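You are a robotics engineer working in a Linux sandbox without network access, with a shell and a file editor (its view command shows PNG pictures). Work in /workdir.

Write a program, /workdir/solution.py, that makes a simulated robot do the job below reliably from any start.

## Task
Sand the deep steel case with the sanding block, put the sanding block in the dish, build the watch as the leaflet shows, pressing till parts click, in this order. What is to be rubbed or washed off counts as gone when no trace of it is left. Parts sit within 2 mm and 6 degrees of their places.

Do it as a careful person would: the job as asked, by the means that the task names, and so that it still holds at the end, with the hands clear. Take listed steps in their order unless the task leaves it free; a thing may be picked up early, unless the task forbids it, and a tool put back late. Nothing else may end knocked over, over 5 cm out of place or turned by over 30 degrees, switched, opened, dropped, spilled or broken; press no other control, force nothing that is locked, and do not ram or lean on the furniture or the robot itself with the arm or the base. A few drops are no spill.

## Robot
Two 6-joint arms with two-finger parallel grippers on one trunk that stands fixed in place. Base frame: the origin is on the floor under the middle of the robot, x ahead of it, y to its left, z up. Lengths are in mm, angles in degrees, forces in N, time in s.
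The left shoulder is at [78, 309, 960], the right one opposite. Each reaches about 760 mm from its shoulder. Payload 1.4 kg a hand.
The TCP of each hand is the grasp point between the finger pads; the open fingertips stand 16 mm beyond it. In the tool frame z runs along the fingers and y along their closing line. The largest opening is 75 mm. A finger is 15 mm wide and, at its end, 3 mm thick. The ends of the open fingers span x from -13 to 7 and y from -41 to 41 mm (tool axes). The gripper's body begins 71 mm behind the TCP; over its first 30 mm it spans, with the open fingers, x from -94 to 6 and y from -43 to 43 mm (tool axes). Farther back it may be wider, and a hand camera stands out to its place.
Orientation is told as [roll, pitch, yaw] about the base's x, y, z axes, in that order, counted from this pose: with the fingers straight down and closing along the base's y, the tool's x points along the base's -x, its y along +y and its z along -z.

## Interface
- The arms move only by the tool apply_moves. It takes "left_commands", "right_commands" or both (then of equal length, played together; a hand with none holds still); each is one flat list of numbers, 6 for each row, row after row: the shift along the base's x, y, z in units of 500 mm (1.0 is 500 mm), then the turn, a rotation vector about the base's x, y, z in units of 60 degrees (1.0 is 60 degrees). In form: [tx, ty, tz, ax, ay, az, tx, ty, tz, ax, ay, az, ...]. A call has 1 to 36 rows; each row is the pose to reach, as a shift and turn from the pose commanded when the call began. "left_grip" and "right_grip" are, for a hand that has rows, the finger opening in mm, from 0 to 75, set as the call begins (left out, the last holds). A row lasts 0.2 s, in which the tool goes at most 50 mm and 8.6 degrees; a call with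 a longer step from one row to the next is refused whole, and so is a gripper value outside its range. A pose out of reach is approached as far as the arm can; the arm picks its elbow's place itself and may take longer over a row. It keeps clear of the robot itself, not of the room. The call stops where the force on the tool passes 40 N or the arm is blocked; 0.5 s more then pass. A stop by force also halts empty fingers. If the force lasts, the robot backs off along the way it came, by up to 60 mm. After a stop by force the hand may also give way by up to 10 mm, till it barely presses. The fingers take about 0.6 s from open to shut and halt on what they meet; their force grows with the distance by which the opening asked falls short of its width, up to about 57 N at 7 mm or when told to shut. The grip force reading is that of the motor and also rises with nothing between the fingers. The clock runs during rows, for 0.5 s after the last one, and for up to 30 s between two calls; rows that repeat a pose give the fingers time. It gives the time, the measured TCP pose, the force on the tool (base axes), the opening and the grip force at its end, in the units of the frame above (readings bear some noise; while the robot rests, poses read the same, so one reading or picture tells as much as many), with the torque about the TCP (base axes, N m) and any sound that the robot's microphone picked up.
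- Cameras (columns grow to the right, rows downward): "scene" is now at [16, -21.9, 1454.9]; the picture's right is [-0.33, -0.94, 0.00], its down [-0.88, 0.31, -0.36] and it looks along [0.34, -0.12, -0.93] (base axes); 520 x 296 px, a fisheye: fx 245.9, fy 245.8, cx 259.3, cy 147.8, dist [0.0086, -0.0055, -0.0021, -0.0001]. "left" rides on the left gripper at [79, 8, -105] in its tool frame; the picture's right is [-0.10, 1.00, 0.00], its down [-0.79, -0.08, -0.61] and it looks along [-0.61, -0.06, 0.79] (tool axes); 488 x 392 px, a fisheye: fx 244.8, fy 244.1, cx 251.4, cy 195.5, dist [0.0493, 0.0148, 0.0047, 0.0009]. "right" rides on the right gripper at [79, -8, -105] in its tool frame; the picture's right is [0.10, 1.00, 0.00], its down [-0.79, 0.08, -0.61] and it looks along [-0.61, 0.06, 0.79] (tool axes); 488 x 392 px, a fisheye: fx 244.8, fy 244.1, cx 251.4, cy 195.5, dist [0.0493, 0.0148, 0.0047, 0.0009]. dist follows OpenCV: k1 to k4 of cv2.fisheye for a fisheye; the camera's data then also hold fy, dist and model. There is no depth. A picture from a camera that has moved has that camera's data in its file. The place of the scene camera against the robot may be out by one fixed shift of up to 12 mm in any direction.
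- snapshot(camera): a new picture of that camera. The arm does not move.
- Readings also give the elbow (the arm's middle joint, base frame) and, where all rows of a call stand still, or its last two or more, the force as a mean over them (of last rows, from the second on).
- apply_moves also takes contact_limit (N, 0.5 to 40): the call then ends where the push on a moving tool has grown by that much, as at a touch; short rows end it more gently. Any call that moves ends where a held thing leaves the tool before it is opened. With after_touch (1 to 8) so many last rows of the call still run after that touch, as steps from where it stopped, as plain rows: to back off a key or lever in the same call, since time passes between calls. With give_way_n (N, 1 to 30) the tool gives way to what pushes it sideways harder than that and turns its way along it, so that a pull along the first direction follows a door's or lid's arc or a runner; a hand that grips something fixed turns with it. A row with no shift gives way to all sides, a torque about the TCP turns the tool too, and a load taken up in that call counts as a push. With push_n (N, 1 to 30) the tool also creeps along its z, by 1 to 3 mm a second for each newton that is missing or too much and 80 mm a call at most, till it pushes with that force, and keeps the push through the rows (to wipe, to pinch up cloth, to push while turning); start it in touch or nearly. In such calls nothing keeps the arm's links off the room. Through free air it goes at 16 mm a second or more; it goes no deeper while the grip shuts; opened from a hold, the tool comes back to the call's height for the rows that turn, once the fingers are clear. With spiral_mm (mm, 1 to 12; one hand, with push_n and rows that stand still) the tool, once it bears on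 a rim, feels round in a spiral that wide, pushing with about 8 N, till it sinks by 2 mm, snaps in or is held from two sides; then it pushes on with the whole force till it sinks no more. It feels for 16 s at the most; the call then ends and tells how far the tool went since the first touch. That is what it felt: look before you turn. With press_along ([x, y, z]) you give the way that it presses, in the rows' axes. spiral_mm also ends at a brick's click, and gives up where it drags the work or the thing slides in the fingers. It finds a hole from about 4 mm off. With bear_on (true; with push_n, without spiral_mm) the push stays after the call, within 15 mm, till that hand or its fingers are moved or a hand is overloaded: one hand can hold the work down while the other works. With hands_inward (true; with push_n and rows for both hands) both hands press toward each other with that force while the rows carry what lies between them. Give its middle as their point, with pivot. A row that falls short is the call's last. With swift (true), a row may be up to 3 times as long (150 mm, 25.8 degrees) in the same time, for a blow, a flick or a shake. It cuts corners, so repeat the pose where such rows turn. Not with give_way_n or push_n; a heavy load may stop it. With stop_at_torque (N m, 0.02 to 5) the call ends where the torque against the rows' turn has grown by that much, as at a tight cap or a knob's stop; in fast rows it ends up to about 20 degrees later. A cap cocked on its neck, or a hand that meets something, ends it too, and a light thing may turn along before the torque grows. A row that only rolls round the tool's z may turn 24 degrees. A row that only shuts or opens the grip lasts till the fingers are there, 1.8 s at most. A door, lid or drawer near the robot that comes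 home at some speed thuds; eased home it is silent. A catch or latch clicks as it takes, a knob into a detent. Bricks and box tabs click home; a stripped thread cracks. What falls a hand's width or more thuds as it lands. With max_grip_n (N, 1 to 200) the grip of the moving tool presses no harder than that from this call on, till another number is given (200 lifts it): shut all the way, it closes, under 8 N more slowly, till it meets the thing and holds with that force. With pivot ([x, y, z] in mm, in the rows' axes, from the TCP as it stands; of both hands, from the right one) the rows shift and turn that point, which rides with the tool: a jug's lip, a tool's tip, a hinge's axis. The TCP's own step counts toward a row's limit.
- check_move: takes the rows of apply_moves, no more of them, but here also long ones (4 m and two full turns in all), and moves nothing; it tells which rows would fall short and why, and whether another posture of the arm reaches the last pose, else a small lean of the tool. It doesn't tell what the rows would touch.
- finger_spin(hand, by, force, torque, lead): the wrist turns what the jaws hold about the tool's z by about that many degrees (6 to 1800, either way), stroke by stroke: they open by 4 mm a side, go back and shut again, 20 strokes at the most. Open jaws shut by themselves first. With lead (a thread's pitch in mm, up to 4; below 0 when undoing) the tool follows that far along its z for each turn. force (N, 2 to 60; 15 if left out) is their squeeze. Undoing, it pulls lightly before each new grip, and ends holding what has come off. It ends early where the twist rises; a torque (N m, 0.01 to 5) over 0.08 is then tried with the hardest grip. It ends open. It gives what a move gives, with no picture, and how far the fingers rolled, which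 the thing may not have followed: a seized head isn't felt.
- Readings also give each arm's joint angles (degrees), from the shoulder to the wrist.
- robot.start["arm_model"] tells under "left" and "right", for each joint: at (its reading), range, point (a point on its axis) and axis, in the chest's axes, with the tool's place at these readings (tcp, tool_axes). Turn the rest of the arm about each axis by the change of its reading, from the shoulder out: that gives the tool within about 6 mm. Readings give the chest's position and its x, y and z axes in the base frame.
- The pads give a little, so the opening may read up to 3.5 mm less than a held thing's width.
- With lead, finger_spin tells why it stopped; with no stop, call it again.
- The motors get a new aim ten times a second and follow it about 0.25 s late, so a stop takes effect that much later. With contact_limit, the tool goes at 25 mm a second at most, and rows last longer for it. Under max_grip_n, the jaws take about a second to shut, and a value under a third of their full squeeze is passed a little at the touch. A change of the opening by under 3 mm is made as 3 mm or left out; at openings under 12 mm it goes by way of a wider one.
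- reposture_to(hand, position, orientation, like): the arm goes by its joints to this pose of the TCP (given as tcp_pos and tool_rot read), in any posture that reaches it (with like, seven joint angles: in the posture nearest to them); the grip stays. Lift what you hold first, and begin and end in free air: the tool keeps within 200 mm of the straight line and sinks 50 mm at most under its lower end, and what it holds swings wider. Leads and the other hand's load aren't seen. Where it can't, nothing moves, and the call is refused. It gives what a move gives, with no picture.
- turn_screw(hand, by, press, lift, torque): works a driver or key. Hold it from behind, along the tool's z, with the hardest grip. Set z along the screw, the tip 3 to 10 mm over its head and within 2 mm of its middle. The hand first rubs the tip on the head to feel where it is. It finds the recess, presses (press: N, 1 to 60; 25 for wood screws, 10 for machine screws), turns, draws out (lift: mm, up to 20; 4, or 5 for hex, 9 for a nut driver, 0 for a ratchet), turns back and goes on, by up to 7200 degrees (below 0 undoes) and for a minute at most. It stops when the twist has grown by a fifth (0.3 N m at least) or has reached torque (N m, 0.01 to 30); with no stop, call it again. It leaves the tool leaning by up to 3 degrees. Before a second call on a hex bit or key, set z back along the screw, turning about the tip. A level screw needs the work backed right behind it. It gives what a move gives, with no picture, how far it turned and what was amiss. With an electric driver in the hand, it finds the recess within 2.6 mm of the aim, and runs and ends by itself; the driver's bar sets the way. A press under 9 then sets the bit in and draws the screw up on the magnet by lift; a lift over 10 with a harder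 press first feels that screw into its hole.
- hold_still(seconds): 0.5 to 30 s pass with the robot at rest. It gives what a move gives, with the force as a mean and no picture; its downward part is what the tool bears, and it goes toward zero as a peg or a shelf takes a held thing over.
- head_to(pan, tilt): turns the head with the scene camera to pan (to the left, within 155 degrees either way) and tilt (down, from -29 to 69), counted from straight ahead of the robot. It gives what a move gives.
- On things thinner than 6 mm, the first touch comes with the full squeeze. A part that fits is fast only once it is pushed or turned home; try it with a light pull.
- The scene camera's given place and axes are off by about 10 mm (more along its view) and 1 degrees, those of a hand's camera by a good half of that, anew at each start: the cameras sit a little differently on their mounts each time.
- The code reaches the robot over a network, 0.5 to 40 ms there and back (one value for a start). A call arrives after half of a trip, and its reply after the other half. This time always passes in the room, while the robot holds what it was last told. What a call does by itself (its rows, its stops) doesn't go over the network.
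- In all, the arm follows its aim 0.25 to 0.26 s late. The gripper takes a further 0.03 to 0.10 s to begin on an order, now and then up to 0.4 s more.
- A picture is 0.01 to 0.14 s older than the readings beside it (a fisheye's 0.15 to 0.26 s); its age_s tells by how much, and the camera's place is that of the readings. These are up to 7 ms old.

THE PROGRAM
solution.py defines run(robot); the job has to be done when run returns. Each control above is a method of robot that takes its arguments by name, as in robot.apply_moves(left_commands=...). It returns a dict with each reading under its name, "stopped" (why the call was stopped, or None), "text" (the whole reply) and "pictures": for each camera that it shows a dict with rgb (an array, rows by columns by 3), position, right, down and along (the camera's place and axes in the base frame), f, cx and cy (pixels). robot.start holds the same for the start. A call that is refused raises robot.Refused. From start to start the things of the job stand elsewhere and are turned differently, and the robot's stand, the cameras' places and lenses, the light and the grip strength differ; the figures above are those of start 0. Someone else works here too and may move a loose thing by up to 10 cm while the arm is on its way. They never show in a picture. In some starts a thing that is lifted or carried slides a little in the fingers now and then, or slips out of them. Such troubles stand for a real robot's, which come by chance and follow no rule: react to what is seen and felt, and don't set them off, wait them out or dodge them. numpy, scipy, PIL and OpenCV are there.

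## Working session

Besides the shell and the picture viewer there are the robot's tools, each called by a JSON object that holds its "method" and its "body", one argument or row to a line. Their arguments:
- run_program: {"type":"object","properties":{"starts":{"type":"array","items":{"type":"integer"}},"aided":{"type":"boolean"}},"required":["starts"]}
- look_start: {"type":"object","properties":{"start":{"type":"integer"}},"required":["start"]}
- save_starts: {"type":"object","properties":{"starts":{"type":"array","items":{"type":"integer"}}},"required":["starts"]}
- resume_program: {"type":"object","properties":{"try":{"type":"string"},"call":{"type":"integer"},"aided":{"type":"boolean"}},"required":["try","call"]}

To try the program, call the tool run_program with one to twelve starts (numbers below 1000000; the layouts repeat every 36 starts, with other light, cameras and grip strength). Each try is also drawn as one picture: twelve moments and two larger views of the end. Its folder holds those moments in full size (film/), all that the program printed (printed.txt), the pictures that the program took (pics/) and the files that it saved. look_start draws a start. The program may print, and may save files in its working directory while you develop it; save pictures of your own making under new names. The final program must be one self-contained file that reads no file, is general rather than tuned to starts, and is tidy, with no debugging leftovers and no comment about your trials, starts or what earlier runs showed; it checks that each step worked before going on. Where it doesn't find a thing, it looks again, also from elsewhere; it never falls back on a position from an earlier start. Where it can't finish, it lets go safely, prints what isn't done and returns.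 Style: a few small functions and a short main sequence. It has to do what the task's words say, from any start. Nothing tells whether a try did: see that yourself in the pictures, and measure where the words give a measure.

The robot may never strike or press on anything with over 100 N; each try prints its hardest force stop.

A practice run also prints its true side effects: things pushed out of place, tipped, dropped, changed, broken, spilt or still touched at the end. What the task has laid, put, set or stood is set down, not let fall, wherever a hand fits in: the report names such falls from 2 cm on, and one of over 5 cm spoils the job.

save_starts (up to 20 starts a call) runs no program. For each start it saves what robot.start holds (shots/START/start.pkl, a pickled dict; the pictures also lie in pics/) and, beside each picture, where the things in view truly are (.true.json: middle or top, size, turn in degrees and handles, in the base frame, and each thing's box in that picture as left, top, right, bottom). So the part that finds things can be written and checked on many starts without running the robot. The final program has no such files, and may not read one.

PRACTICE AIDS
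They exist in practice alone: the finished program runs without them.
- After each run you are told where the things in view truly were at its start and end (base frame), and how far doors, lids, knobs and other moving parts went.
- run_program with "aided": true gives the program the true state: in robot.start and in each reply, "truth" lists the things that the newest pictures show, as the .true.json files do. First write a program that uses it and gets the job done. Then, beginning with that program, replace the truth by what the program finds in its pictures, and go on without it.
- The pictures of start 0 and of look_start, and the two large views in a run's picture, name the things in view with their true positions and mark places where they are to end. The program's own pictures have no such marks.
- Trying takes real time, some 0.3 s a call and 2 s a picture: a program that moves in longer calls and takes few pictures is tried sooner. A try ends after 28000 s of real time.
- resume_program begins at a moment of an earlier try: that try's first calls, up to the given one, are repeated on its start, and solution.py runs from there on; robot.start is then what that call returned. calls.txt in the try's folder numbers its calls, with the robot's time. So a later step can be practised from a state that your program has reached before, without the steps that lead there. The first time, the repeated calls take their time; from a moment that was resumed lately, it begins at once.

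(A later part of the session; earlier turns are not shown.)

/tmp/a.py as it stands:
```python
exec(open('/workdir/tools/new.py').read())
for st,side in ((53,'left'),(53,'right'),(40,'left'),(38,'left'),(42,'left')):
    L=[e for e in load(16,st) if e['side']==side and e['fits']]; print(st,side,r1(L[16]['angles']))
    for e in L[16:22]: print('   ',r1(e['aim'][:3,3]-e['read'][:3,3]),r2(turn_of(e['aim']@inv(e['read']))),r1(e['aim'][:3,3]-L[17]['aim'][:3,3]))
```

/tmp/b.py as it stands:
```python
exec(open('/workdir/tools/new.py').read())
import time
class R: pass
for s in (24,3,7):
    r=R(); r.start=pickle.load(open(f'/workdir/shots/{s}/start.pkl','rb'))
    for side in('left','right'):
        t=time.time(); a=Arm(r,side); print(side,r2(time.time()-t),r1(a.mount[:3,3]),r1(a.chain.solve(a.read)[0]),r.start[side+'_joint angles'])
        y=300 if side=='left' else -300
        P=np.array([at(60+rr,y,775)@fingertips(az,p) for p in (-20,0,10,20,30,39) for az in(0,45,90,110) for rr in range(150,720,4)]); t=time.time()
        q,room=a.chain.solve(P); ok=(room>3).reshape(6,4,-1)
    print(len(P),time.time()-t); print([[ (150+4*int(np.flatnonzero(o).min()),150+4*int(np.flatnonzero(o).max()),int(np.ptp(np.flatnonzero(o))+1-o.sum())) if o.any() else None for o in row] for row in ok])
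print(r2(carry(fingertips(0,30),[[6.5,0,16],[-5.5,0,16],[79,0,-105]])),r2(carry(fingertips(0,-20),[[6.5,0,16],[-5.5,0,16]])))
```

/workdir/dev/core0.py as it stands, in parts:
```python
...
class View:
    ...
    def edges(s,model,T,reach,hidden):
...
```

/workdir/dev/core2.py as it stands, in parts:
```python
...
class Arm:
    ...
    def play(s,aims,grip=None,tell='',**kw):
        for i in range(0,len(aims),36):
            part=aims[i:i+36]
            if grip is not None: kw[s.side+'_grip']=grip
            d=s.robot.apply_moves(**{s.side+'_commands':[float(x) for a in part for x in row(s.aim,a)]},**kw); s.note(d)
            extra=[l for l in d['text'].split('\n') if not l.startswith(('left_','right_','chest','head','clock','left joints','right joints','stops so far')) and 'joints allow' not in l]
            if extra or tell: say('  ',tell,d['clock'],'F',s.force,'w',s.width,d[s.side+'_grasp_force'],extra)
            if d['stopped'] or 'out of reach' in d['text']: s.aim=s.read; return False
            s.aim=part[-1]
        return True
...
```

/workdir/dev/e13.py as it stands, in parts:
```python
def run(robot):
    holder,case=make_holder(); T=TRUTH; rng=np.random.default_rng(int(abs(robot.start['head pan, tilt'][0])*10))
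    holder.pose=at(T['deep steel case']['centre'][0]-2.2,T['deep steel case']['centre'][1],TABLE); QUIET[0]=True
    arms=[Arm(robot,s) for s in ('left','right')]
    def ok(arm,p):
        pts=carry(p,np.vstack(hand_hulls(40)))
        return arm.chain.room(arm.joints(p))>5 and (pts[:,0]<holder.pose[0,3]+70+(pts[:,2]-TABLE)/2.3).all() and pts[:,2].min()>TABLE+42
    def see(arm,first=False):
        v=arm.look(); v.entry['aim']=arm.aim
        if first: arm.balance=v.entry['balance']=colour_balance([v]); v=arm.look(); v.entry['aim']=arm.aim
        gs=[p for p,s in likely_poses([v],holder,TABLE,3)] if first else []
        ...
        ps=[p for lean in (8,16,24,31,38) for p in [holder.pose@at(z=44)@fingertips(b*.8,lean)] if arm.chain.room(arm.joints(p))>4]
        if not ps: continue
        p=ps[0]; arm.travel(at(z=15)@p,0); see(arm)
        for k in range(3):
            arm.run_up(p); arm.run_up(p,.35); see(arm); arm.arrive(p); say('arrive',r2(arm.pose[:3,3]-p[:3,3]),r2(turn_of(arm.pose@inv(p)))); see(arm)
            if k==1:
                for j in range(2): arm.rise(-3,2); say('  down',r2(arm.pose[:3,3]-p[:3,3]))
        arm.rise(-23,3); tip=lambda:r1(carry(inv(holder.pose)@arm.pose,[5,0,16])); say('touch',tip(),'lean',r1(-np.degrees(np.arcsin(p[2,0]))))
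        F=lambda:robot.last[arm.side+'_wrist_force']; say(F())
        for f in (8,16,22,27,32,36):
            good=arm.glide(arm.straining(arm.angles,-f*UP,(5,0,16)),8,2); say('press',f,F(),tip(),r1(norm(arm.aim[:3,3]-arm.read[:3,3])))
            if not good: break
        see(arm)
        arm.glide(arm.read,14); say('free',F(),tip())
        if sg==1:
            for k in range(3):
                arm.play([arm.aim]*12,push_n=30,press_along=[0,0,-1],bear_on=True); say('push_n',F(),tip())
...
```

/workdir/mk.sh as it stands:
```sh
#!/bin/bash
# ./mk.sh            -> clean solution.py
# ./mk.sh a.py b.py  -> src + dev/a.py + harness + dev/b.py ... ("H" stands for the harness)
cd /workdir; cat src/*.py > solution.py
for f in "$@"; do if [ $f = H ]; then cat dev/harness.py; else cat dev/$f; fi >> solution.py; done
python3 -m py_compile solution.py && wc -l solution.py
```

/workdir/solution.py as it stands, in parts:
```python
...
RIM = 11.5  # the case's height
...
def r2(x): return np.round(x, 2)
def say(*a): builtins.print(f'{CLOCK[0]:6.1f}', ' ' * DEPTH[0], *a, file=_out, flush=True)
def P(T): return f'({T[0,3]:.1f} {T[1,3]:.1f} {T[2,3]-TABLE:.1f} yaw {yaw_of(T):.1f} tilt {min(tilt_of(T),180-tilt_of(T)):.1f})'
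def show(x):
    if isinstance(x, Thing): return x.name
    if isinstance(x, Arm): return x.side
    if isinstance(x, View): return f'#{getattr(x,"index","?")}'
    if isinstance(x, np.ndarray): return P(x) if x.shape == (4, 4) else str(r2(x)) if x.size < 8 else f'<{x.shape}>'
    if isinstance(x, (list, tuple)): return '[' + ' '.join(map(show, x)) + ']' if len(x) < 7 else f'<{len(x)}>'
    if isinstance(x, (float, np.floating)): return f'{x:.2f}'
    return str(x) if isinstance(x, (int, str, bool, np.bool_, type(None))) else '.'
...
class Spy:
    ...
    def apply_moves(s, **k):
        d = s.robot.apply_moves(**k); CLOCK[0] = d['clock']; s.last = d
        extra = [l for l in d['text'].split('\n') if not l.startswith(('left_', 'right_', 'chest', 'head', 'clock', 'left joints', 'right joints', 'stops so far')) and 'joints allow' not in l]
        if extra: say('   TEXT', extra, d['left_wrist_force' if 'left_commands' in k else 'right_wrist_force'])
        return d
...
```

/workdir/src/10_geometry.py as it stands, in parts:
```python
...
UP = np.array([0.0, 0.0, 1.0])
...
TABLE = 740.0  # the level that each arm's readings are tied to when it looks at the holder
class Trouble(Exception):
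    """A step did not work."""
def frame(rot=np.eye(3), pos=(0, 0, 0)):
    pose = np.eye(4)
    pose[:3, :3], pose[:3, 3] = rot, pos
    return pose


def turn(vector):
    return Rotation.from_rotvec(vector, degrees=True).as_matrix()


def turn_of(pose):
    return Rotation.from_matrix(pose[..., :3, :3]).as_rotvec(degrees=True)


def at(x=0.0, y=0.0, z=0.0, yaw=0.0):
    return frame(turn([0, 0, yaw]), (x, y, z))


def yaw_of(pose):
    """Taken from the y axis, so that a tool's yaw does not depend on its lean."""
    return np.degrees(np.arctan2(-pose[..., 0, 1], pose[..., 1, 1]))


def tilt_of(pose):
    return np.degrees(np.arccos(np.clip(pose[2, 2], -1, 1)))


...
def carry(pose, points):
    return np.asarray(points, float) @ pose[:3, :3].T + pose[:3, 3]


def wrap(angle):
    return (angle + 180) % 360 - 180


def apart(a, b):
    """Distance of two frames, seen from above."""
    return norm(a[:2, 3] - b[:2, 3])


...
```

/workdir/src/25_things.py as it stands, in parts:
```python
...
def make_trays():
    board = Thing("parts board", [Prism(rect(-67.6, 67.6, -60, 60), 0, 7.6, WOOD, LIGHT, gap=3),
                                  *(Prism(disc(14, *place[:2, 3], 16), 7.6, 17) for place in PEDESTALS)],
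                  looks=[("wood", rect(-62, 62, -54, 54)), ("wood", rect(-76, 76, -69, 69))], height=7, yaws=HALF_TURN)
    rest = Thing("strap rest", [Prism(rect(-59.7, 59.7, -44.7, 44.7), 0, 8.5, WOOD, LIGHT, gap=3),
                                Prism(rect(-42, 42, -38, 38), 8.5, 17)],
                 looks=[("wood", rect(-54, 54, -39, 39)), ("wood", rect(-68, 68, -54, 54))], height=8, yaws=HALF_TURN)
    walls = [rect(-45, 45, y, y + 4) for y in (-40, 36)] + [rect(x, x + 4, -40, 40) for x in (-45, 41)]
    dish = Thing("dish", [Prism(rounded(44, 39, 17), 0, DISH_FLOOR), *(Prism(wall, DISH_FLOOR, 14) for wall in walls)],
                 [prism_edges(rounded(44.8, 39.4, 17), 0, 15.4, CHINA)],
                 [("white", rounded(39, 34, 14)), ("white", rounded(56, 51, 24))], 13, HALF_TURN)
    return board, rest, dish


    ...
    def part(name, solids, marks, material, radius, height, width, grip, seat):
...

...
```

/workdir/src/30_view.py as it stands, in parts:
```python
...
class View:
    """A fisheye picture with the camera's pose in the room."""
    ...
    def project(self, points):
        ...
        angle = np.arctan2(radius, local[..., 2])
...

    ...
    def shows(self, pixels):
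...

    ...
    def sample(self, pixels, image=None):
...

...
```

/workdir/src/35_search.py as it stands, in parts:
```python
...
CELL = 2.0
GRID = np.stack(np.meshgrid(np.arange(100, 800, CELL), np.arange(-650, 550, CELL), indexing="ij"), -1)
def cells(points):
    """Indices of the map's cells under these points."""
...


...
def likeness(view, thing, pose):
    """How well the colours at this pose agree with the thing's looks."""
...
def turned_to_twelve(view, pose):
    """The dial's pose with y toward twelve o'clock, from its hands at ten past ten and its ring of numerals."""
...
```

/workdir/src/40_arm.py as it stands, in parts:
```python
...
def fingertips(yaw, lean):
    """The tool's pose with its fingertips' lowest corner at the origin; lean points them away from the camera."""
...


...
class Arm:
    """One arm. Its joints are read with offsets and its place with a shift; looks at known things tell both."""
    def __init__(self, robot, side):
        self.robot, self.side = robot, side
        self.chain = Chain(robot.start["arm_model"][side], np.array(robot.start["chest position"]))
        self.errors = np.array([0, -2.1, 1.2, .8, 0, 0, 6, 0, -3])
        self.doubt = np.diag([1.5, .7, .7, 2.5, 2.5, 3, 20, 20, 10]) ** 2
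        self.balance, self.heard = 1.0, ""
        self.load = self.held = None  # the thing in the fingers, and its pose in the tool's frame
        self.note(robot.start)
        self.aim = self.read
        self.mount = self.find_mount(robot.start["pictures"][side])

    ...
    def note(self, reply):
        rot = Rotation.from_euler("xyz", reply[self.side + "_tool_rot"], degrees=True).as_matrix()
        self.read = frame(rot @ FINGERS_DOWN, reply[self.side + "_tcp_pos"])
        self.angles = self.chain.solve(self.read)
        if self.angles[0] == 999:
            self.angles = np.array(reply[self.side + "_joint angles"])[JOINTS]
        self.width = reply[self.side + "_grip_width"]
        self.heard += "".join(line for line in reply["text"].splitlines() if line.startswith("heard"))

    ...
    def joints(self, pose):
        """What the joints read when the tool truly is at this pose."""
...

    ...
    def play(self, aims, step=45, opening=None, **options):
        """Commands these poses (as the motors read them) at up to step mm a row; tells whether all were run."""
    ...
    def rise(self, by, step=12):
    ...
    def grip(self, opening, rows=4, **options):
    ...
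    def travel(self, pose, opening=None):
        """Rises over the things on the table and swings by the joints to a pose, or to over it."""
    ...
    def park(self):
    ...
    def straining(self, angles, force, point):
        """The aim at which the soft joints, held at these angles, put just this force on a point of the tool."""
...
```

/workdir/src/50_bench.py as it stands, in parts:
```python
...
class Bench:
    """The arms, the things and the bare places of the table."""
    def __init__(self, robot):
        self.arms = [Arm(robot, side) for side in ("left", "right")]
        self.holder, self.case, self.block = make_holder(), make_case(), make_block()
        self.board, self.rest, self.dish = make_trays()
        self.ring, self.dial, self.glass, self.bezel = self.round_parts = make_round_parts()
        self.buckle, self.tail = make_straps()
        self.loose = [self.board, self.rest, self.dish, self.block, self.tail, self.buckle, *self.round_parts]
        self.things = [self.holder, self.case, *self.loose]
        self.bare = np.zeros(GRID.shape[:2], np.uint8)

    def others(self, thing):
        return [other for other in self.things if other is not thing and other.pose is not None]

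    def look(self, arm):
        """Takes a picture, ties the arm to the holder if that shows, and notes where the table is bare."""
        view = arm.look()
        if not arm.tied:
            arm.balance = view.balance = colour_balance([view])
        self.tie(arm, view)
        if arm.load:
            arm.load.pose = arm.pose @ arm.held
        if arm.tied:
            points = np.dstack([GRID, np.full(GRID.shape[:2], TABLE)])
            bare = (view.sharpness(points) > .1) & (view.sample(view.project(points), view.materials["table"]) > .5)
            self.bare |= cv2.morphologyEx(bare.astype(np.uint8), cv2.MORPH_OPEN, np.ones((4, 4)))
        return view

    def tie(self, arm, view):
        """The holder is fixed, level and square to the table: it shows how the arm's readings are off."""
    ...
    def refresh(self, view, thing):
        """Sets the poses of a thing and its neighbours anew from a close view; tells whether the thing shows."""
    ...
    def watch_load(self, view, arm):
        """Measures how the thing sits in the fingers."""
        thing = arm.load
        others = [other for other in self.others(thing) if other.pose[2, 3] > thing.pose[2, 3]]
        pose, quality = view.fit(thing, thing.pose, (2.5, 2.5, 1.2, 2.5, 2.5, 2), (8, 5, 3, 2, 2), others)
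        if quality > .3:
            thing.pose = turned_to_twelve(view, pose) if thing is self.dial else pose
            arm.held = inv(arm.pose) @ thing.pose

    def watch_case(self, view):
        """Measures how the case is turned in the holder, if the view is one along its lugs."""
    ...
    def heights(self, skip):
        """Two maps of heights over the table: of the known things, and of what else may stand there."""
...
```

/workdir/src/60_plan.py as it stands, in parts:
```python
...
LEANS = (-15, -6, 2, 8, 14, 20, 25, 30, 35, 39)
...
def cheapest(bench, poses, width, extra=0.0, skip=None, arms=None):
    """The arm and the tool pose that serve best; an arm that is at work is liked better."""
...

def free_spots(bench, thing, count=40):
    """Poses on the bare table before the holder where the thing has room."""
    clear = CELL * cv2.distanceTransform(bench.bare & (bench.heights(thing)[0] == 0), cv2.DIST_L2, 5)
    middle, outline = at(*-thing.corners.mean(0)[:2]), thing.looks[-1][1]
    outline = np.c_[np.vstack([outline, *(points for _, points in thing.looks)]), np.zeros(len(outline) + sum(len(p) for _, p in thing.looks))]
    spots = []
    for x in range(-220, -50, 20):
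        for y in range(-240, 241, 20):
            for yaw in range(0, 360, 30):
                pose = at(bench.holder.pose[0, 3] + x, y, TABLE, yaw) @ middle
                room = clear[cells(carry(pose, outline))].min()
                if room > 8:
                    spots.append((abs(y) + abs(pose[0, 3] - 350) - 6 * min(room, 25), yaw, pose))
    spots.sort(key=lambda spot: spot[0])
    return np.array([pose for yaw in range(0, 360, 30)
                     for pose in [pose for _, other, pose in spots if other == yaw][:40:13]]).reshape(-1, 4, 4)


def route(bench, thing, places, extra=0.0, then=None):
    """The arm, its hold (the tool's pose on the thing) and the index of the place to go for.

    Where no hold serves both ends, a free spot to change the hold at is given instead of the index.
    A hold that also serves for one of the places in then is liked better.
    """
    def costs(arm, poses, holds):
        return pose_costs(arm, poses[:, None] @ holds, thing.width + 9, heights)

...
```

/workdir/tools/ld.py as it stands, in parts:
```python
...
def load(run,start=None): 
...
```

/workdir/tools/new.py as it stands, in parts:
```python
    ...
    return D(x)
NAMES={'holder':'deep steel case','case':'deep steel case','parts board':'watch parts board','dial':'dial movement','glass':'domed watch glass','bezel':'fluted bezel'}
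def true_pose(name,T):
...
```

```bash
cd /workdir; python3 - <<'E'
p='/workdir/src/50_bench.py'; s=open(p).read()
s=s.replace('''        others = [other for other in self.others(thing) if other.pose[2, 3] > thing.pose[2, 3]]
        pose, quality = view.fit(thing, thing.pose, (2.5, 2.5, 1.2, 2.5, 2.5, 2), (8, 5, 3, 2, 2), others)
''','''        pose, quality = view.fit(thing, thing.pose, (2.5, 2.5, 1.2, 2.5, 2.5, 2), (8, 5, 3, 2, 2), self.others(thing))
''')
s=s.replace('''        self.bare = np.zeros(GRID.shape[:2], np.uint8)
''','''        self.bare = np.zeros(GRID.shape[:2], np.uint8)
        self.active = None

    def use(self, arm):
        if arm is not self.active:
            self.arms[arm is self.arms[0]].park()
            self.active = arm

    def holding(self, thing):
        return next((arm for arm in self.arms if arm.load is thing), None)
''')
s=s.replace('''        self.tie(arm, view)
        if arm.load:
            arm.load.pose = arm.pose @ arm.held
''','''        self.tie(arm, view)
        if arm.load:
            self.watch_load(view, arm)
''')
s=s.replace('''        thing = arm.load
        pose, quality''','''        thing = arm.load
        thing.pose = arm.pose @ arm.held
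        pose, quality''')
open(p,'w').write(s)
p='/workdir/src/40_arm.py'; s=open(p).read()
s=s.replace('''self.balance, self.heard = 1.0, ""''','''self.balance, self.tied, self.heard = 1.0, False, ""''')
open(p,'w').write(s)
p='/workdir/src/60_plan.py'; s=open(p).read()
a=s.index('def free_spots'); b=s.index('def route')
s=s[:a]+'''def free_spots(bench, thing):
    """A few poses for each yaw where the thing has room on the bare table before the holder."""
    clear = CELL * cv2.distanceTransform(bench.bare & (bench.heights(thing)[0] == 0), cv2.DIST_L2, 5)
    middles = GRID[::10, ::10].reshape(-1, 2)
    middles = middles[(middles[:, 0] < bench.holder.pose[0, 3] - 50) & (abs(middles[:, 1]) < 260)]
    points, spots = np.vstack([points for _, points in thing.looks]), []
    for yaw in range(0, 360, 30):
        pose = at(0, 0, TABLE, yaw) @ at(*-thing.corners.mean(0)[:2])
        room = clear[cells(middles[:, None] + points @ pose[:2, :2].T + pose[:2, 3])].min(1)
        order = np.argsort(norm(middles - [340, 0], axis=1) - 6 * np.minimum(room, 25))
        spots += [at(*middles[k]) @ pose for k in order[room[order] > 8][:25:8]]
    return np.array(spots)


'''+s[b:]
open(p,'w').write(s)
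E
cat > src/70_handle.py <<'E'


# ------------------------------------------------------------------ looking around

OVERVIEW = [(-110, 0, 235), (-85, 70, 235), (-85, -70, 235), (-165, 0, 215), (-130, 105, 215), (-130, -105, 215)]
ALONG_LUGS = [(x, side * y, 165) for x, y in ((0, 75), (-30, 75), (-45, 100), (-60, 130)) for side in (1, -1)]
SURVEY = {"left": [(40, 130), (-70, 190), (-150, 40)], "right": [(-150, -130), (-130, -300), (0, -220)]}


def look_at(bench, point, eyes=OVERVIEW, arms=None):
    """Takes a picture of a point with a hand's camera at one of these offsets from it."""
    camera = np.array([79, 0, -105])
    poses = np.array([frame(fingertips(yaw, lean)[:3, :3], np.add(point, eye)) @ at(*-camera)
                      for eye in eyes for yaw in range(-105, 106, 15) for lean in LEANS])
    x, y, z = ((inv(poses) @ [*point, 1])[:, :3] - camera).T
    astray = ((np.degrees(np.arctan2(-x, z)) - 14) / 6) ** 2 + (np.degrees(np.arctan2(y, z)) / 15) ** 2
    arm, index = cheapest(bench, poses, 75, astray, arms=arms or [arm for arm in bench.arms if arm.load])
    bench.use(arm)
    arm.travel(poses[index], None if arm.load else 75)
    return bench.look(arm)


def survey(bench):
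    """Looks over the table with both arms and notes where the loose things lie."""
    views = []
    for arm in bench.arms:
        if any(other.load for other in bench.arms if other is not arm):
            continue
        for point in ((450, 0, TABLE), (540, 0, TABLE), (470, 90, TABLE), (470, -90, TABLE)):
            if not arm.tied:
                view = look_at(bench, point if bench.holder.pose is None else bench.holder.middle + point - (450, 0, TABLE), arms=[arm])
                views += [view] * arm.tied
        if not arm.tied:
            raise Trouble("the holder is not to be seen")
        views += [look_at(bench, carry(bench.holder.pose, (x, y, 0)), arms=[arm]) for x, y in SURVEY[arm.side]]
    for thing in bench.loose:
        if not bench.holding(thing):
            bench.detect(views, thing)


def search(bench, thing):
    """Looks for a thing around its last place, then all over the table."""
    last, thing.pose = bench.holder.middle - (100, 0, 0) if thing.pose is None else thing.middle, None
    for offset in ((0, 0), (-70, 70), (-70, -70), (50, 70), (50, -70)):
        view = look_at(bench, (*last[:2] + offset, TABLE))
        for tray in bench.loose[:3]:
            if tray is not thing:
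                bench.detect([view], tray)
        if bench.detect([view], thing):
            return
    survey(bench)
    if thing.pose is None:
        raise Trouble(f"the {thing.name} is not to be seen")


# ------------------------------------------------------------------ handling

def persist(step, *arguments, tries=6):
    """Repeats a step that runs into trouble."""
    for left in reversed(range(tries)):
        try:
            return step(*arguments)
        except Trouble as trouble:
            if not left:
                raise
            print(f"trying again: {trouble}")


def settle(arm, goal, point, within, below=0.0):
    """Brings a point of the tool to where goal(), which looks each time, wants it: within mm across and in height."""
    def near():
        miss = carry(arm.pose, point) - carry(pose, point)
        return (np.array([norm(miss[:2]), abs(miss[2])]) < np.multiply(within, 1 + attempt / 8)).all()

    pose = goal()
    for attempt in range(14):
        arm.arrive(at(z=-below) @ pose)
        if near() or attempt % 3 == 2:
            pose = goal()
            if near():
                return
    raise Trouble("the hand does not get to its place")


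def hover(bench, thing, places, extra, then):
    """Brings the best hand over the thing and makes sure of where it lies; gives the arm and its hold."""
    watcher = None
    for _ in range(6):
        arm, hold, _ = route(bench, thing, places, extra, then)
        gap = inv(arm.pose) @ thing.pose @ hold
        if arm is watcher and norm(turn_of(gap)) < 12 and apart(arm.pose, thing.pose @ hold) < 20:
            return arm, hold
        bench.use(arm)
        arm.travel(thing.pose @ hold, thing.width + 10)
        watcher = arm if bench.refresh(bench.look(arm), thing) else search(bench, thing)
    raise Trouble(f"the {thing.name} does not stay where it was seen")


def take(bench, thing, places, extra=0.0, then=None):
    """Grips and lifts a thing with a hold that serves for one of the places."""
    def goal():
        if not bench.detect([bench.look(arm)], thing, anywhere=False):
            raise Trouble(f"the {thing.name} is gone")
        return thing.pose @ hold

    if thing.pose is None:
        search(bench, thing)
    arm, hold = hover(bench, thing, places, extra, then)
    seen = [thing.pose @ hold]
    settle(arm, lambda: seen.pop() if seen else goal(), (0, 0, 16), (1.6, .9 + thing.sink / 3))
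    if thing.sink:
        arm.rise(-thing.sink, 3)
    arm.grip(0, 8, max_grip_n=thing.force)
    if abs(arm.width - thing.width) > 3.5:
        arm.grip(thing.width + 10)
        raise Trouble(f"the fingers missed the {thing.name}")
    arm.load, arm.held = thing, inv(arm.pose) @ thing.pose
    arm.rise(20, 6)
    bench.look(arm)


def land(bench, arm, base, place, within):
    """Lowers the load to a place on the base thing, till it touches."""
    def goal():
        view = bench.look(arm)
        if base is bench.case:
            bench.watch_case(view)
        elif base in bench.loose and not bench.detect([view], base, anywhere=False):
            search(bench, base)
            raise Trouble(f"the {base.name} had moved")
        return base.pose @ place @ inv(arm.held)

    arm.travel(base.pose @ place @ inv(arm.held))
    settle(arm, goal, arm.held[:3, 3], (within, 3.5), 1.5 if base is bench.case else 4)


def let_go(arm):
    thing, arm.load = arm.load, None
    thing.pose = arm.pose @ arm.held
    arm.grip(thing.width + 9, 5)
    arm.rise(8, 4)
    arm.rise(17)


def set_aside(bench, arm, spot):
    land(bench, arm, bench.holder, inv(bench.holder.pose) @ spot, 3)
    let_go(arm)


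def fetch(bench, thing, base, places, extra=0.0, then=None):
    """Gets the thing into a hand that reaches one of the places on the base thing; gives the arm and the place."""
    for _ in range(4):
        if not bench.holding(thing):
            take(bench, thing, base.pose @ places, extra, then)
        arm, _, goal = route(bench, thing, base.pose @ places, extra)
        if isinstance(goal, int):
            return arm, places[goal]
        set_aside(bench, arm, goal)
    raise Trouble(f"no hand gets the {thing.name} to the {base.name}")


def press(bench, part, spots, opening):
    """Presses down on a part with the fingertips at one of these spots, harder and harder; tells whether it clicks."""
    def goal():
        bench.look(arm)
        return poses[index]

    poses = np.array([part.pose @ spot @ fingertips(yaw, lean) for spot in spots for yaw in range(0, 360, 15) for lean in LEANS])
    arm, index = cheapest(bench, poses, opening, skip=part)
    bench.use(arm)
    arm.travel(poses[index], opening)
    settle(arm, goal, (0, 0, 16), (1.0, 3.5), 1.5)
    touch, arm.heard = arm.aim, ""
    for force, step in ((10, 8), (17, 8), (24, 20), (33, 45), (39, 45)):
        if not arm.play([arm.straining(arm.angles, -force * UP, (0, 0, 16))] * 2, step) or "snap" in arm.heard:
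            break
    arm.play([touch], 14)
    arm.rise(25)
    return "snap" in arm.heard
E
cat > src/80_job.py <<'E'


# ------------------------------------------------------------------ the job

def turns(place, step=30):
    return np.array([place @ at(yaw=yaw) for yaw in range(0, 360, step)])


ON_RIM, IN_DISH = turns(at(z=RIM)), turns(at(z=DISH_FLOOR))


def rust_map(bench):
    """A picture of the case's floor in which rust is bright."""
    view = look_at(bench, bench.case.pose[:3, 3], ALONG_LUGS)
    bench.watch_case(view)
    x, y = np.mgrid[-18:18:.5, -18:18:.5]
    points = carry(bench.case.pose, np.dstack([x, y, 0 * x + 2.6]))
    pixels, eye = view.project(points), carry(inv(bench.case.pose), view.pose[:3, 3])
    over_rim = np.dstack([x, y]) + eye[:2] * (RIM - 2.6) / eye[2]
    shown = (view.shows(pixels) & (np.hypot(x, y) < 16.5) & (norm(over_rim, axis=2) < 17)).astype(np.float32)
    red, _, blue = cv2.GaussianBlur(view.sample(pixels), (0, 0), 1.2).transpose(2, 0, 1)
    brown = (red - blue) / (red + blue + 1)
    return shown * (brown - cv2.GaussianBlur(brown * shown, (0, 0), 6) / (cv2.GaussianBlur(shown, (0, 0), 6) + 1e-6))


def rust_left(before, now):
    """The share of the first map's rust that the worst side of the case still has."""
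    x, y = np.mgrid[-18:18:.5, -18:18:.5]
    sides = [abs(wrap(np.degrees(np.arctan2(y, x)) - side)) < 50 for side in range(0, 360, 45)]
    return max((before * now)[side].sum() / ((before ** 2)[side].sum() + .1 * (before ** 2).sum()) for side in sides)


def rub(arm, rim, loops, force=9.0):
    """Moves the block round on the case's rim. It leans a little into the offset, so that its trailing end is free."""
    phases = np.linspace(0, 2 * np.pi, 8, endpoint=False)
    offsets = np.c_[5 * np.sin(phases), -11 * np.cos(phases), 0 * phases]
    headings = np.c_[5 * np.cos(phases), 11 * np.sin(phases), 0 * phases]
    aims = []
    for offset, heading in zip(offsets, headings):
        pose = rim @ frame(turn([0, .3 * offset[0], 0]), offset) @ inv(arm.held)
        push = force * (.33 * rim[:3, :3] @ heading / norm(heading) - UP)
        aims.append(arm.straining(arm.joints(pose), push, arm.held[:3, 3]))
    touch = arm.aim
    done = arm.play([arm.straining(arm.angles, -force * UP, arm.held[:3, 3])], 12) and arm.play(aims * loops)
    arm.play([arm.straining(arm.joints(rim @ inv(arm.held)), -force * UP, arm.held[:3, 3])] * 2, 12)
    arm.play([touch], 12)
    arm.rise(15)
    if not done:
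        raise Trouble("the block caught on the case")


def sand_once(bench):
    arm, place = fetch(bench, bench.block, bench.case, ON_RIM, then=bench.dish.pose @ IN_DISH)
    land(bench, arm, bench.case, place, 1.2)
    rub(arm, bench.case.pose @ place, 27)


def sand(bench):
    """Sands till the rust no longer shows, and half as long again for its last traces."""
    persist(fetch, bench, bench.block, bench.case, ON_RIM, 0.0, bench.dish.pose @ IN_DISH)
    before, rounds = persist(rust_map, bench), 0
    while rounds < 3 or rust_left(before, persist(rust_map, bench)) > .12:
        persist(sand_once, bench)
        rounds += 1
        if rounds > 14:
            raise Trouble("the rust does not come off")
    for _ in range(rounds // 2 + 1):
        persist(sand_once, bench)


def clear_dish(bench):
    """Lays a strap that is in the way on the bare table."""
    for strap in (bench.buckle, bench.tail):
        if strap.pose is None or bench.dish.pose is None:
            continue
        points = carry(inv(bench.dish.pose) @ strap.pose, strap.edges[:, :3])
        if bench.holding(strap) or (norm(points[:, :2], axis=1) < 36).any():
            spots = inv(bench.holder.pose) @ free_spots(bench, strap)
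            arm, place = fetch(bench, strap, bench.holder, spots)
            set_aside(bench, arm, bench.holder.pose @ place)


def put_block_away(bench):
    if bench.dish.pose is None:
        search(bench, bench.dish)
    arm, place = fetch(bench, bench.block, bench.dish, IN_DISH)
    land(bench, arm, bench.dish, place, 3)
    let_go(arm)
    if not bench.refresh(bench.look(arm), bench.block) or apart(bench.block.pose, bench.dish.pose) > 15:
        raise Trouble("the block is not in the dish")


def lay_on_case(bench, part, places, extra=0.0, within=.7):
    """Sets a part down at its seat; gives how far from it the part is then seen."""
    arm, place = fetch(bench, part, bench.case, places, extra)
    land(bench, arm, bench.case, place, within)
    let_go(arm)
    return bench.look(arm)


def drop_in(bench, part):
    """The ring and the dial lie loose on the floor of the case."""
    view = lay_on_case(bench, part, turns(part.seat) if part is bench.ring else part.seat[None], within=1.0)
    floor = bench.case.pose @ at(z=2.8)
    pose, quality = view.fit(part, floor, (1.5, 1.5, 1, 1, 1, .01), (4, 3, 2, 2), bench.others(part))
    if likeness(view, part, pose) < .25 or apart(pose, floor) > 2.5:
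        raise Trouble(f"the {part.name} is not in the case")
    part.pose = turned_to_twelve(view, pose) if part is bench.dial else pose
    bench.loose.remove(part)


def click_in(bench, part, places, extra, spots, opening):
    view = lay_on_case(bench, part, places, extra)
    if not bench.detect([view], part, anywhere=False):
        raise Trouble(f"the {part.name} is not on the case")
    if not press(bench, part, spots, opening):
        raise Trouble(f"the {part.name} did not click")
    bench.loose.remove(part)


def fit_strap(bench, strap):
    rolls = np.array([0, 7, -7, 14, -14])
    places = np.array([strap.seat @ frame(turn([roll, 0, 0]), (0, 0, abs(roll) / 10)) for roll in rolls])
    click_in(bench, strap, places, abs(rolls) / 3.5, [at(x, 0, 3.6) for x in (6, 8, 11)], 0)


def finish(bench):
    """Sets down what is still held and takes the hands away."""
    for arm in bench.arms:
        try:
            if arm.load:
                spots = inv(bench.holder.pose) @ free_spots(bench, arm.load)
                set_aside(bench, arm, bench.holder.pose @ fetch(bench, arm.load, bench.holder, spots)[1])
            arm.park()
        except Trouble as trouble:
            print(f"the {arm.side} hand is not clear: {trouble}")


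def run(robot):
    bench = Bench(robot)
    steps = [("finding the things", survey), ("clearing the dish", clear_dish), ("sanding the case", sand),
             ("putting the block in the dish", put_block_away),
             ("looking at the case", rust_map),
             ("fitting the ring", drop_in, bench.ring), ("fitting the dial", drop_in, bench.dial),
             ("fitting the glass", click_in, bench.glass, turns(bench.glass.seat), 0.0, [at(z=5)], 8),
             ("fitting the bezel", click_in, bench.bezel, turns(bench.bezel.seat), 0.0, [at(z=6.8)], 39),
             ("fitting the buckle strap", fit_strap, bench.buckle), ("fitting the tail strap", fit_strap, bench.tail)]
    for number, (name, step, *arguments) in enumerate(steps):
        try:
            persist(step, bench, *arguments)
        except Trouble as trouble:
            print(f"{trouble}; not done: {', '.join(name for name, *_ in steps[number:])}")
            break
    finish(bench)
E
cat > dev/harness.py <<'E'

# ================================================================== DEV HARNESS
import pickle, builtins, functools, time, traceback
np.set_printoptions(linewidth=220, suppress=True)
_out = open('log.txt', 'w'); LOG = []; TRUTH = {}; CLOCK = [0]; DEPTH = [0]; BENCH = []; SPY = []; QUIET = [True]; CALLS = [0]
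def r1(x): return np.round(x, 1)
def r2(x): return np.round(x, 2)
def say(*a): builtins.print(f'{CLOCK[0]:6.1f}', ' ' * DEPTH[0], *a, file=_out, flush=True)
def print(*a): say('PRINT', *a); builtins.print(*a)
def P(T): return f'({T[0,3]:.1f} {T[1,3]:.1f} {T[2,3]-TABLE:.1f} yaw {yaw_of(T):.1f} tilt {min(tilt_of(T),180-tilt_of(T)):.1f})'
def show(x):
    if isinstance(x, Thing): return x.name
    if isinstance(x, Arm): return x.side
    if isinstance(x, View): return f'#{getattr(x,"index","?")}'
    if isinstance(x, np.ndarray): return P(x) if x.shape == (4, 4) else str(r2(x)) if x.size < 8 else '.'
    if isinstance(x, (list, tuple)): return '[' + ' '.join(map(show, x)) + ']' if len(x) < 5 else '.'
    if isinstance(x, (float, np.floating)): return f'{x:.2f}'
    return str(x) if isinstance(x, (int, str, bool, np.bool_, type(None))) else '.'
def traced(f, name, quiet=False):
    @functools.wraps(f)
    def g(*a, **k):
        if not quiet: say('>', name, *[show(x) for x in a if show(x) != '.'], f'@{CALLS[0]}')
        DEPTH[0] += 1
        try: r = f(*a, **k)
        except Exception as e: DEPTH[0] -= 1; say('!', name, repr(e)); raise
        DEPTH[0] -= 1
        if quiet: say('=', name, *[show(x) for x in a if show(x) != '.'], '->', show(r))
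        elif r is not None: say('<', name, show(r))
        return r
    return g
NAMES = {'holder': 'deep steel case', 'case': 'deep steel case', 'parts board': 'watch parts board', 'dial': 'dial movement', 'glass': 'domed watch glass', 'bezel': 'fluted bezel'}
def true_text(name):
    t = SPY[0].seen.get(NAMES.get(name, name))
    return '' if not t or 'centre' not in t else f"T[{t['centre'][0]:.0f} {t['centre'][1]:.0f} {t['foot_top_z'][0]-740:.0f}..{t['foot_top_z'][1]-740:.0f} yaw {t.get('yaw')} tilt {t.get('tilt')}]"
class Spy:
    def __init__(s, robot): s.robot = robot; s.start = robot.start; s.Refused = robot.Refused; s.truth(robot.start); SPY.append(s)
    def truth(s, d):
        s.seen = {t['name']: t for t in d.get('truth') or [] if 'centre' in t or 'top' in t}; TRUTH.update(s.seen)
    def snapshot(s, **k):
        d = s.robot.snapshot(**k); s.truth(d); CALLS[0] += 1; return d
    def apply_moves(s, **k):
        d = s.robot.apply_moves(**k); CLOCK[0] = d['clock']; s.last = d; CALLS[0] += 1
        extra = [l for l in d['text'].split('\n') if not l.startswith(('left_', 'right_', 'chest', 'head', 'clock', 'left joints', 'right joints', 'stops so far')) and 'joints allow' not in l]
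        side = 'left' if 'left_commands' in k else 'right'
        if extra: say('   TEXT', extra, d[side + '_wrist_force'], 'width', d[side + '_grip_width'])
        return d
_look = Arm.look
def look(s, *a, **k):
    v = _look(s, *a, **k); v.index = len(LOG); st = [f.name for f in traceback.extract_stack()]
    v.entry = dict(pic=v.picture, side=s.side, read=s.read, errors=s.errors, angles=s.angles, mount=s.mount, width=s.width, balance=s.balance, aim=s.aim,
        truth=dict(s.robot.seen), clock=CLOCK[0], tag='/'.join(n for n in st[-14:] if n in TAGS), load=s.load and s.load.name, held=s.held, fits=[], view=v,
        things={t.name: t.pose for t in BENCH[0].things})
    LOG.append(v.entry); return v
Arm.look = look
_fit = View.fit
def fit(s, thing, guess, *a, **k):
    pose, q = _fit(s, thing, guess, *a, **k)
    if hasattr(s, 'entry'):
        s.entry['fits'].append((thing.name, guess, pose, q, s.pose)); d = inv(guess) @ pose; s.last_fit = (q, d)
    return pose, q
View.fit = fit
_init = Bench.__init__
def init(s, robot): BENCH.append(s); _init(s, robot)
Bench.__init__ = init
def dtext(d): return f'{r1(d[:3,3])}{r1(turn_of(d))}'
_blook = Bench.look
def blook(s, arm):
    e0 = arm.pose; h0 = arm.held; v = _blook(s, arm); F = v.entry['fits']; h = [f for f in F if f[0] == 'holder']
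    txt = f'look #{v.index} {arm.side} {P(arm.pose @ at(z=16))} holder {max([f[3] for f in h], default=0):.2f} shift {r1(arm.pose[:3,3]-e0[:3,3])}'
    if arm.load: txt += f' | load q {F[-1][3]:.2f} d {dtext(arm.held @ inv(h0))} at {P(arm.load.pose)} {true_text(arm.load.name)}'
    say(txt); return v
Bench.look = blook
_bfit = Bench.fit; SCORES = []
def bfit(s, view, thing, guess, *a):
    r = _bfit(s, view, thing, guess, *a); SCORES.append((r[0], view.last_fit[0] if hasattr(view, 'last_fit') else 0, r[1], view.index)); return r
Bench.fit = bfit
_detect = Bench.detect
def detect(s, views, thing, anywhere=True):
    del SCORES[:]; old = thing.pose; r = _detect(s, views, thing, anywhere); S = sorted(SCORES, key=lambda f: -f[0])
    if S:
        nxt = [f[0] for f in S if apart(f[2], S[0][2]) > 10][:1]
        say(f'  detect {thing.name} {"any" if anywhere else ""} {"ok" if r else "NO"} #{S[0][3]} {S[0][0]:.2f} q {S[0][1]:.2f} next {r2(nxt)} {P(S[0][2])}', '' if old is None else f'moved {r1(S[0][2][:3,3]-old[:3,3])}', true_text(thing.name))
    else: say(f'  detect {thing.name} nothing')
    return r
Bench.detect = detect
_wc = Bench.watch_case
def wc(s, view):
    old = s.case.pose; _wc(s, view)
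    if s.case.pose is not old: say('  case', P(s.case.pose), true_text('case'))
Bench.watch_case = wc
_arrive = Arm.arrive
def arrive(s, pose, *a):
    _arrive(s, pose, *a); say('  arrive', r1((s.pose @ at(z=16))[:3, 3] - (pose @ at(z=16))[:3, 3]), r1(turn_of(s.pose @ inv(pose))))
Arm.arrive = arrive
_route = route
def route(bench, thing, *a):
    t = time.process_time(); arm, hold, goal = _route(bench, thing, *a)
    say(f'route {thing.name} {arm.side} tool {P(thing.pose @ hold)} lean {-np.degrees(np.arcsin(hold[2,0])):.0f} goal {show(goal)} cpu {time.process_time()-t:.1f}'); return arm, hold, goal
TAGS = 'survey search look_at hover take land let_go set_aside fetch press rust_map rub sand_once sand clear_dish put_block_away drop_in click_in fit_strap finish'.split()
for _n in TAGS:
    if _n in globals() and _n not in ('look_at', 'hover', 'fetch'): globals()[_n] = traced(globals()[_n], _n)
TAGS += ['settle', 'lay_on_case']
rust_left = traced(rust_left, 'rust_left', True)
_run = run
def run(robot):
    t = time.process_time()
    try: _run(Spy(robot))
    except Exception: say(traceback.format_exc()); builtins.print('CRASH', traceback.format_exc().splitlines()[-1])
    finally:
        say('END cpu', time.process_time() - t)
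        for e in LOG: v = e.pop('view'); e['pose'] = v.pose; e['balance'] = v.balance
        pickle.dump(LOG, open('log.pkl', 'wb'))
E
cat > dev/nosand.py <<'E'

def sand(bench): pass
E
./mk.sh nosand.py H
```

```text
1405 solution.py
```

```bash
cd /workdir; cat mk.sh; ls src dev tools; wc -l src/*
```

```text
#!/bin/bash
# ./mk.sh            -> clean solution.py
# ./mk.sh a.py b.py  -> src + dev/a.py + harness + dev/b.py ... ("H" stands for the harness)
cd /workdir; cat src/*.py > solution.py
for f in "$@"; do if [ $f = H ]; then cat dev/harness.py; else cat dev/$f; fi >> solution.py; done
python3 -m py_compile solution.py && wc -l solution.py
dev:
an1.py
an2.py
arm0.py
ba.py
ba2.py
ba4.pkl
board4.pkl
cal1.py
cal2.py
cal3.py
cal4.py
cal5.py
cam.py
core0.py
core1.py
core2.py
e1.py
e10.py
e11.py
e12.py
e13.py
e2.py
e3.py
e4.py
e5.py
e6.py
e7.py
e8.py
e9.py
fing4.pkl
geom0.py
harness.py
holder4.pkl
kin.py
lib0.py
m1.pkl
m1.py
m2.py
m3.py
nosand.py
ortho.py
rust.py
s1.py
s2.py
s3.py
s4.py
s5.py
s6.py
s7.py
s8.py
src_old1
survey15.pkl
survey15b.pkl
survey15c.pkl
t1.py
t2.py
t3.py
t4.py
views24.pkl
vis.py

src:
10_geometry.py
20_shapes.py
25_things.py
30_view.py
35_search.py
40_arm.py
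50_bench.py
60_plan.py
70_handle.py
80_job.py

tools:
env.py
lay.py
ld.py
new.py
orth.py
sheet.py
show.py
   83 src/10_geometry.py
   88 src/20_shapes.py
   86 src/25_things.py
  137 src/30_view.py
   88 src/35_search.py
  237 src/40_arm.py
  140 src/50_bench.py
   99 src/60_plan.py
  179 src/70_handle.py
  154 src/80_job.py
 1291 total
```

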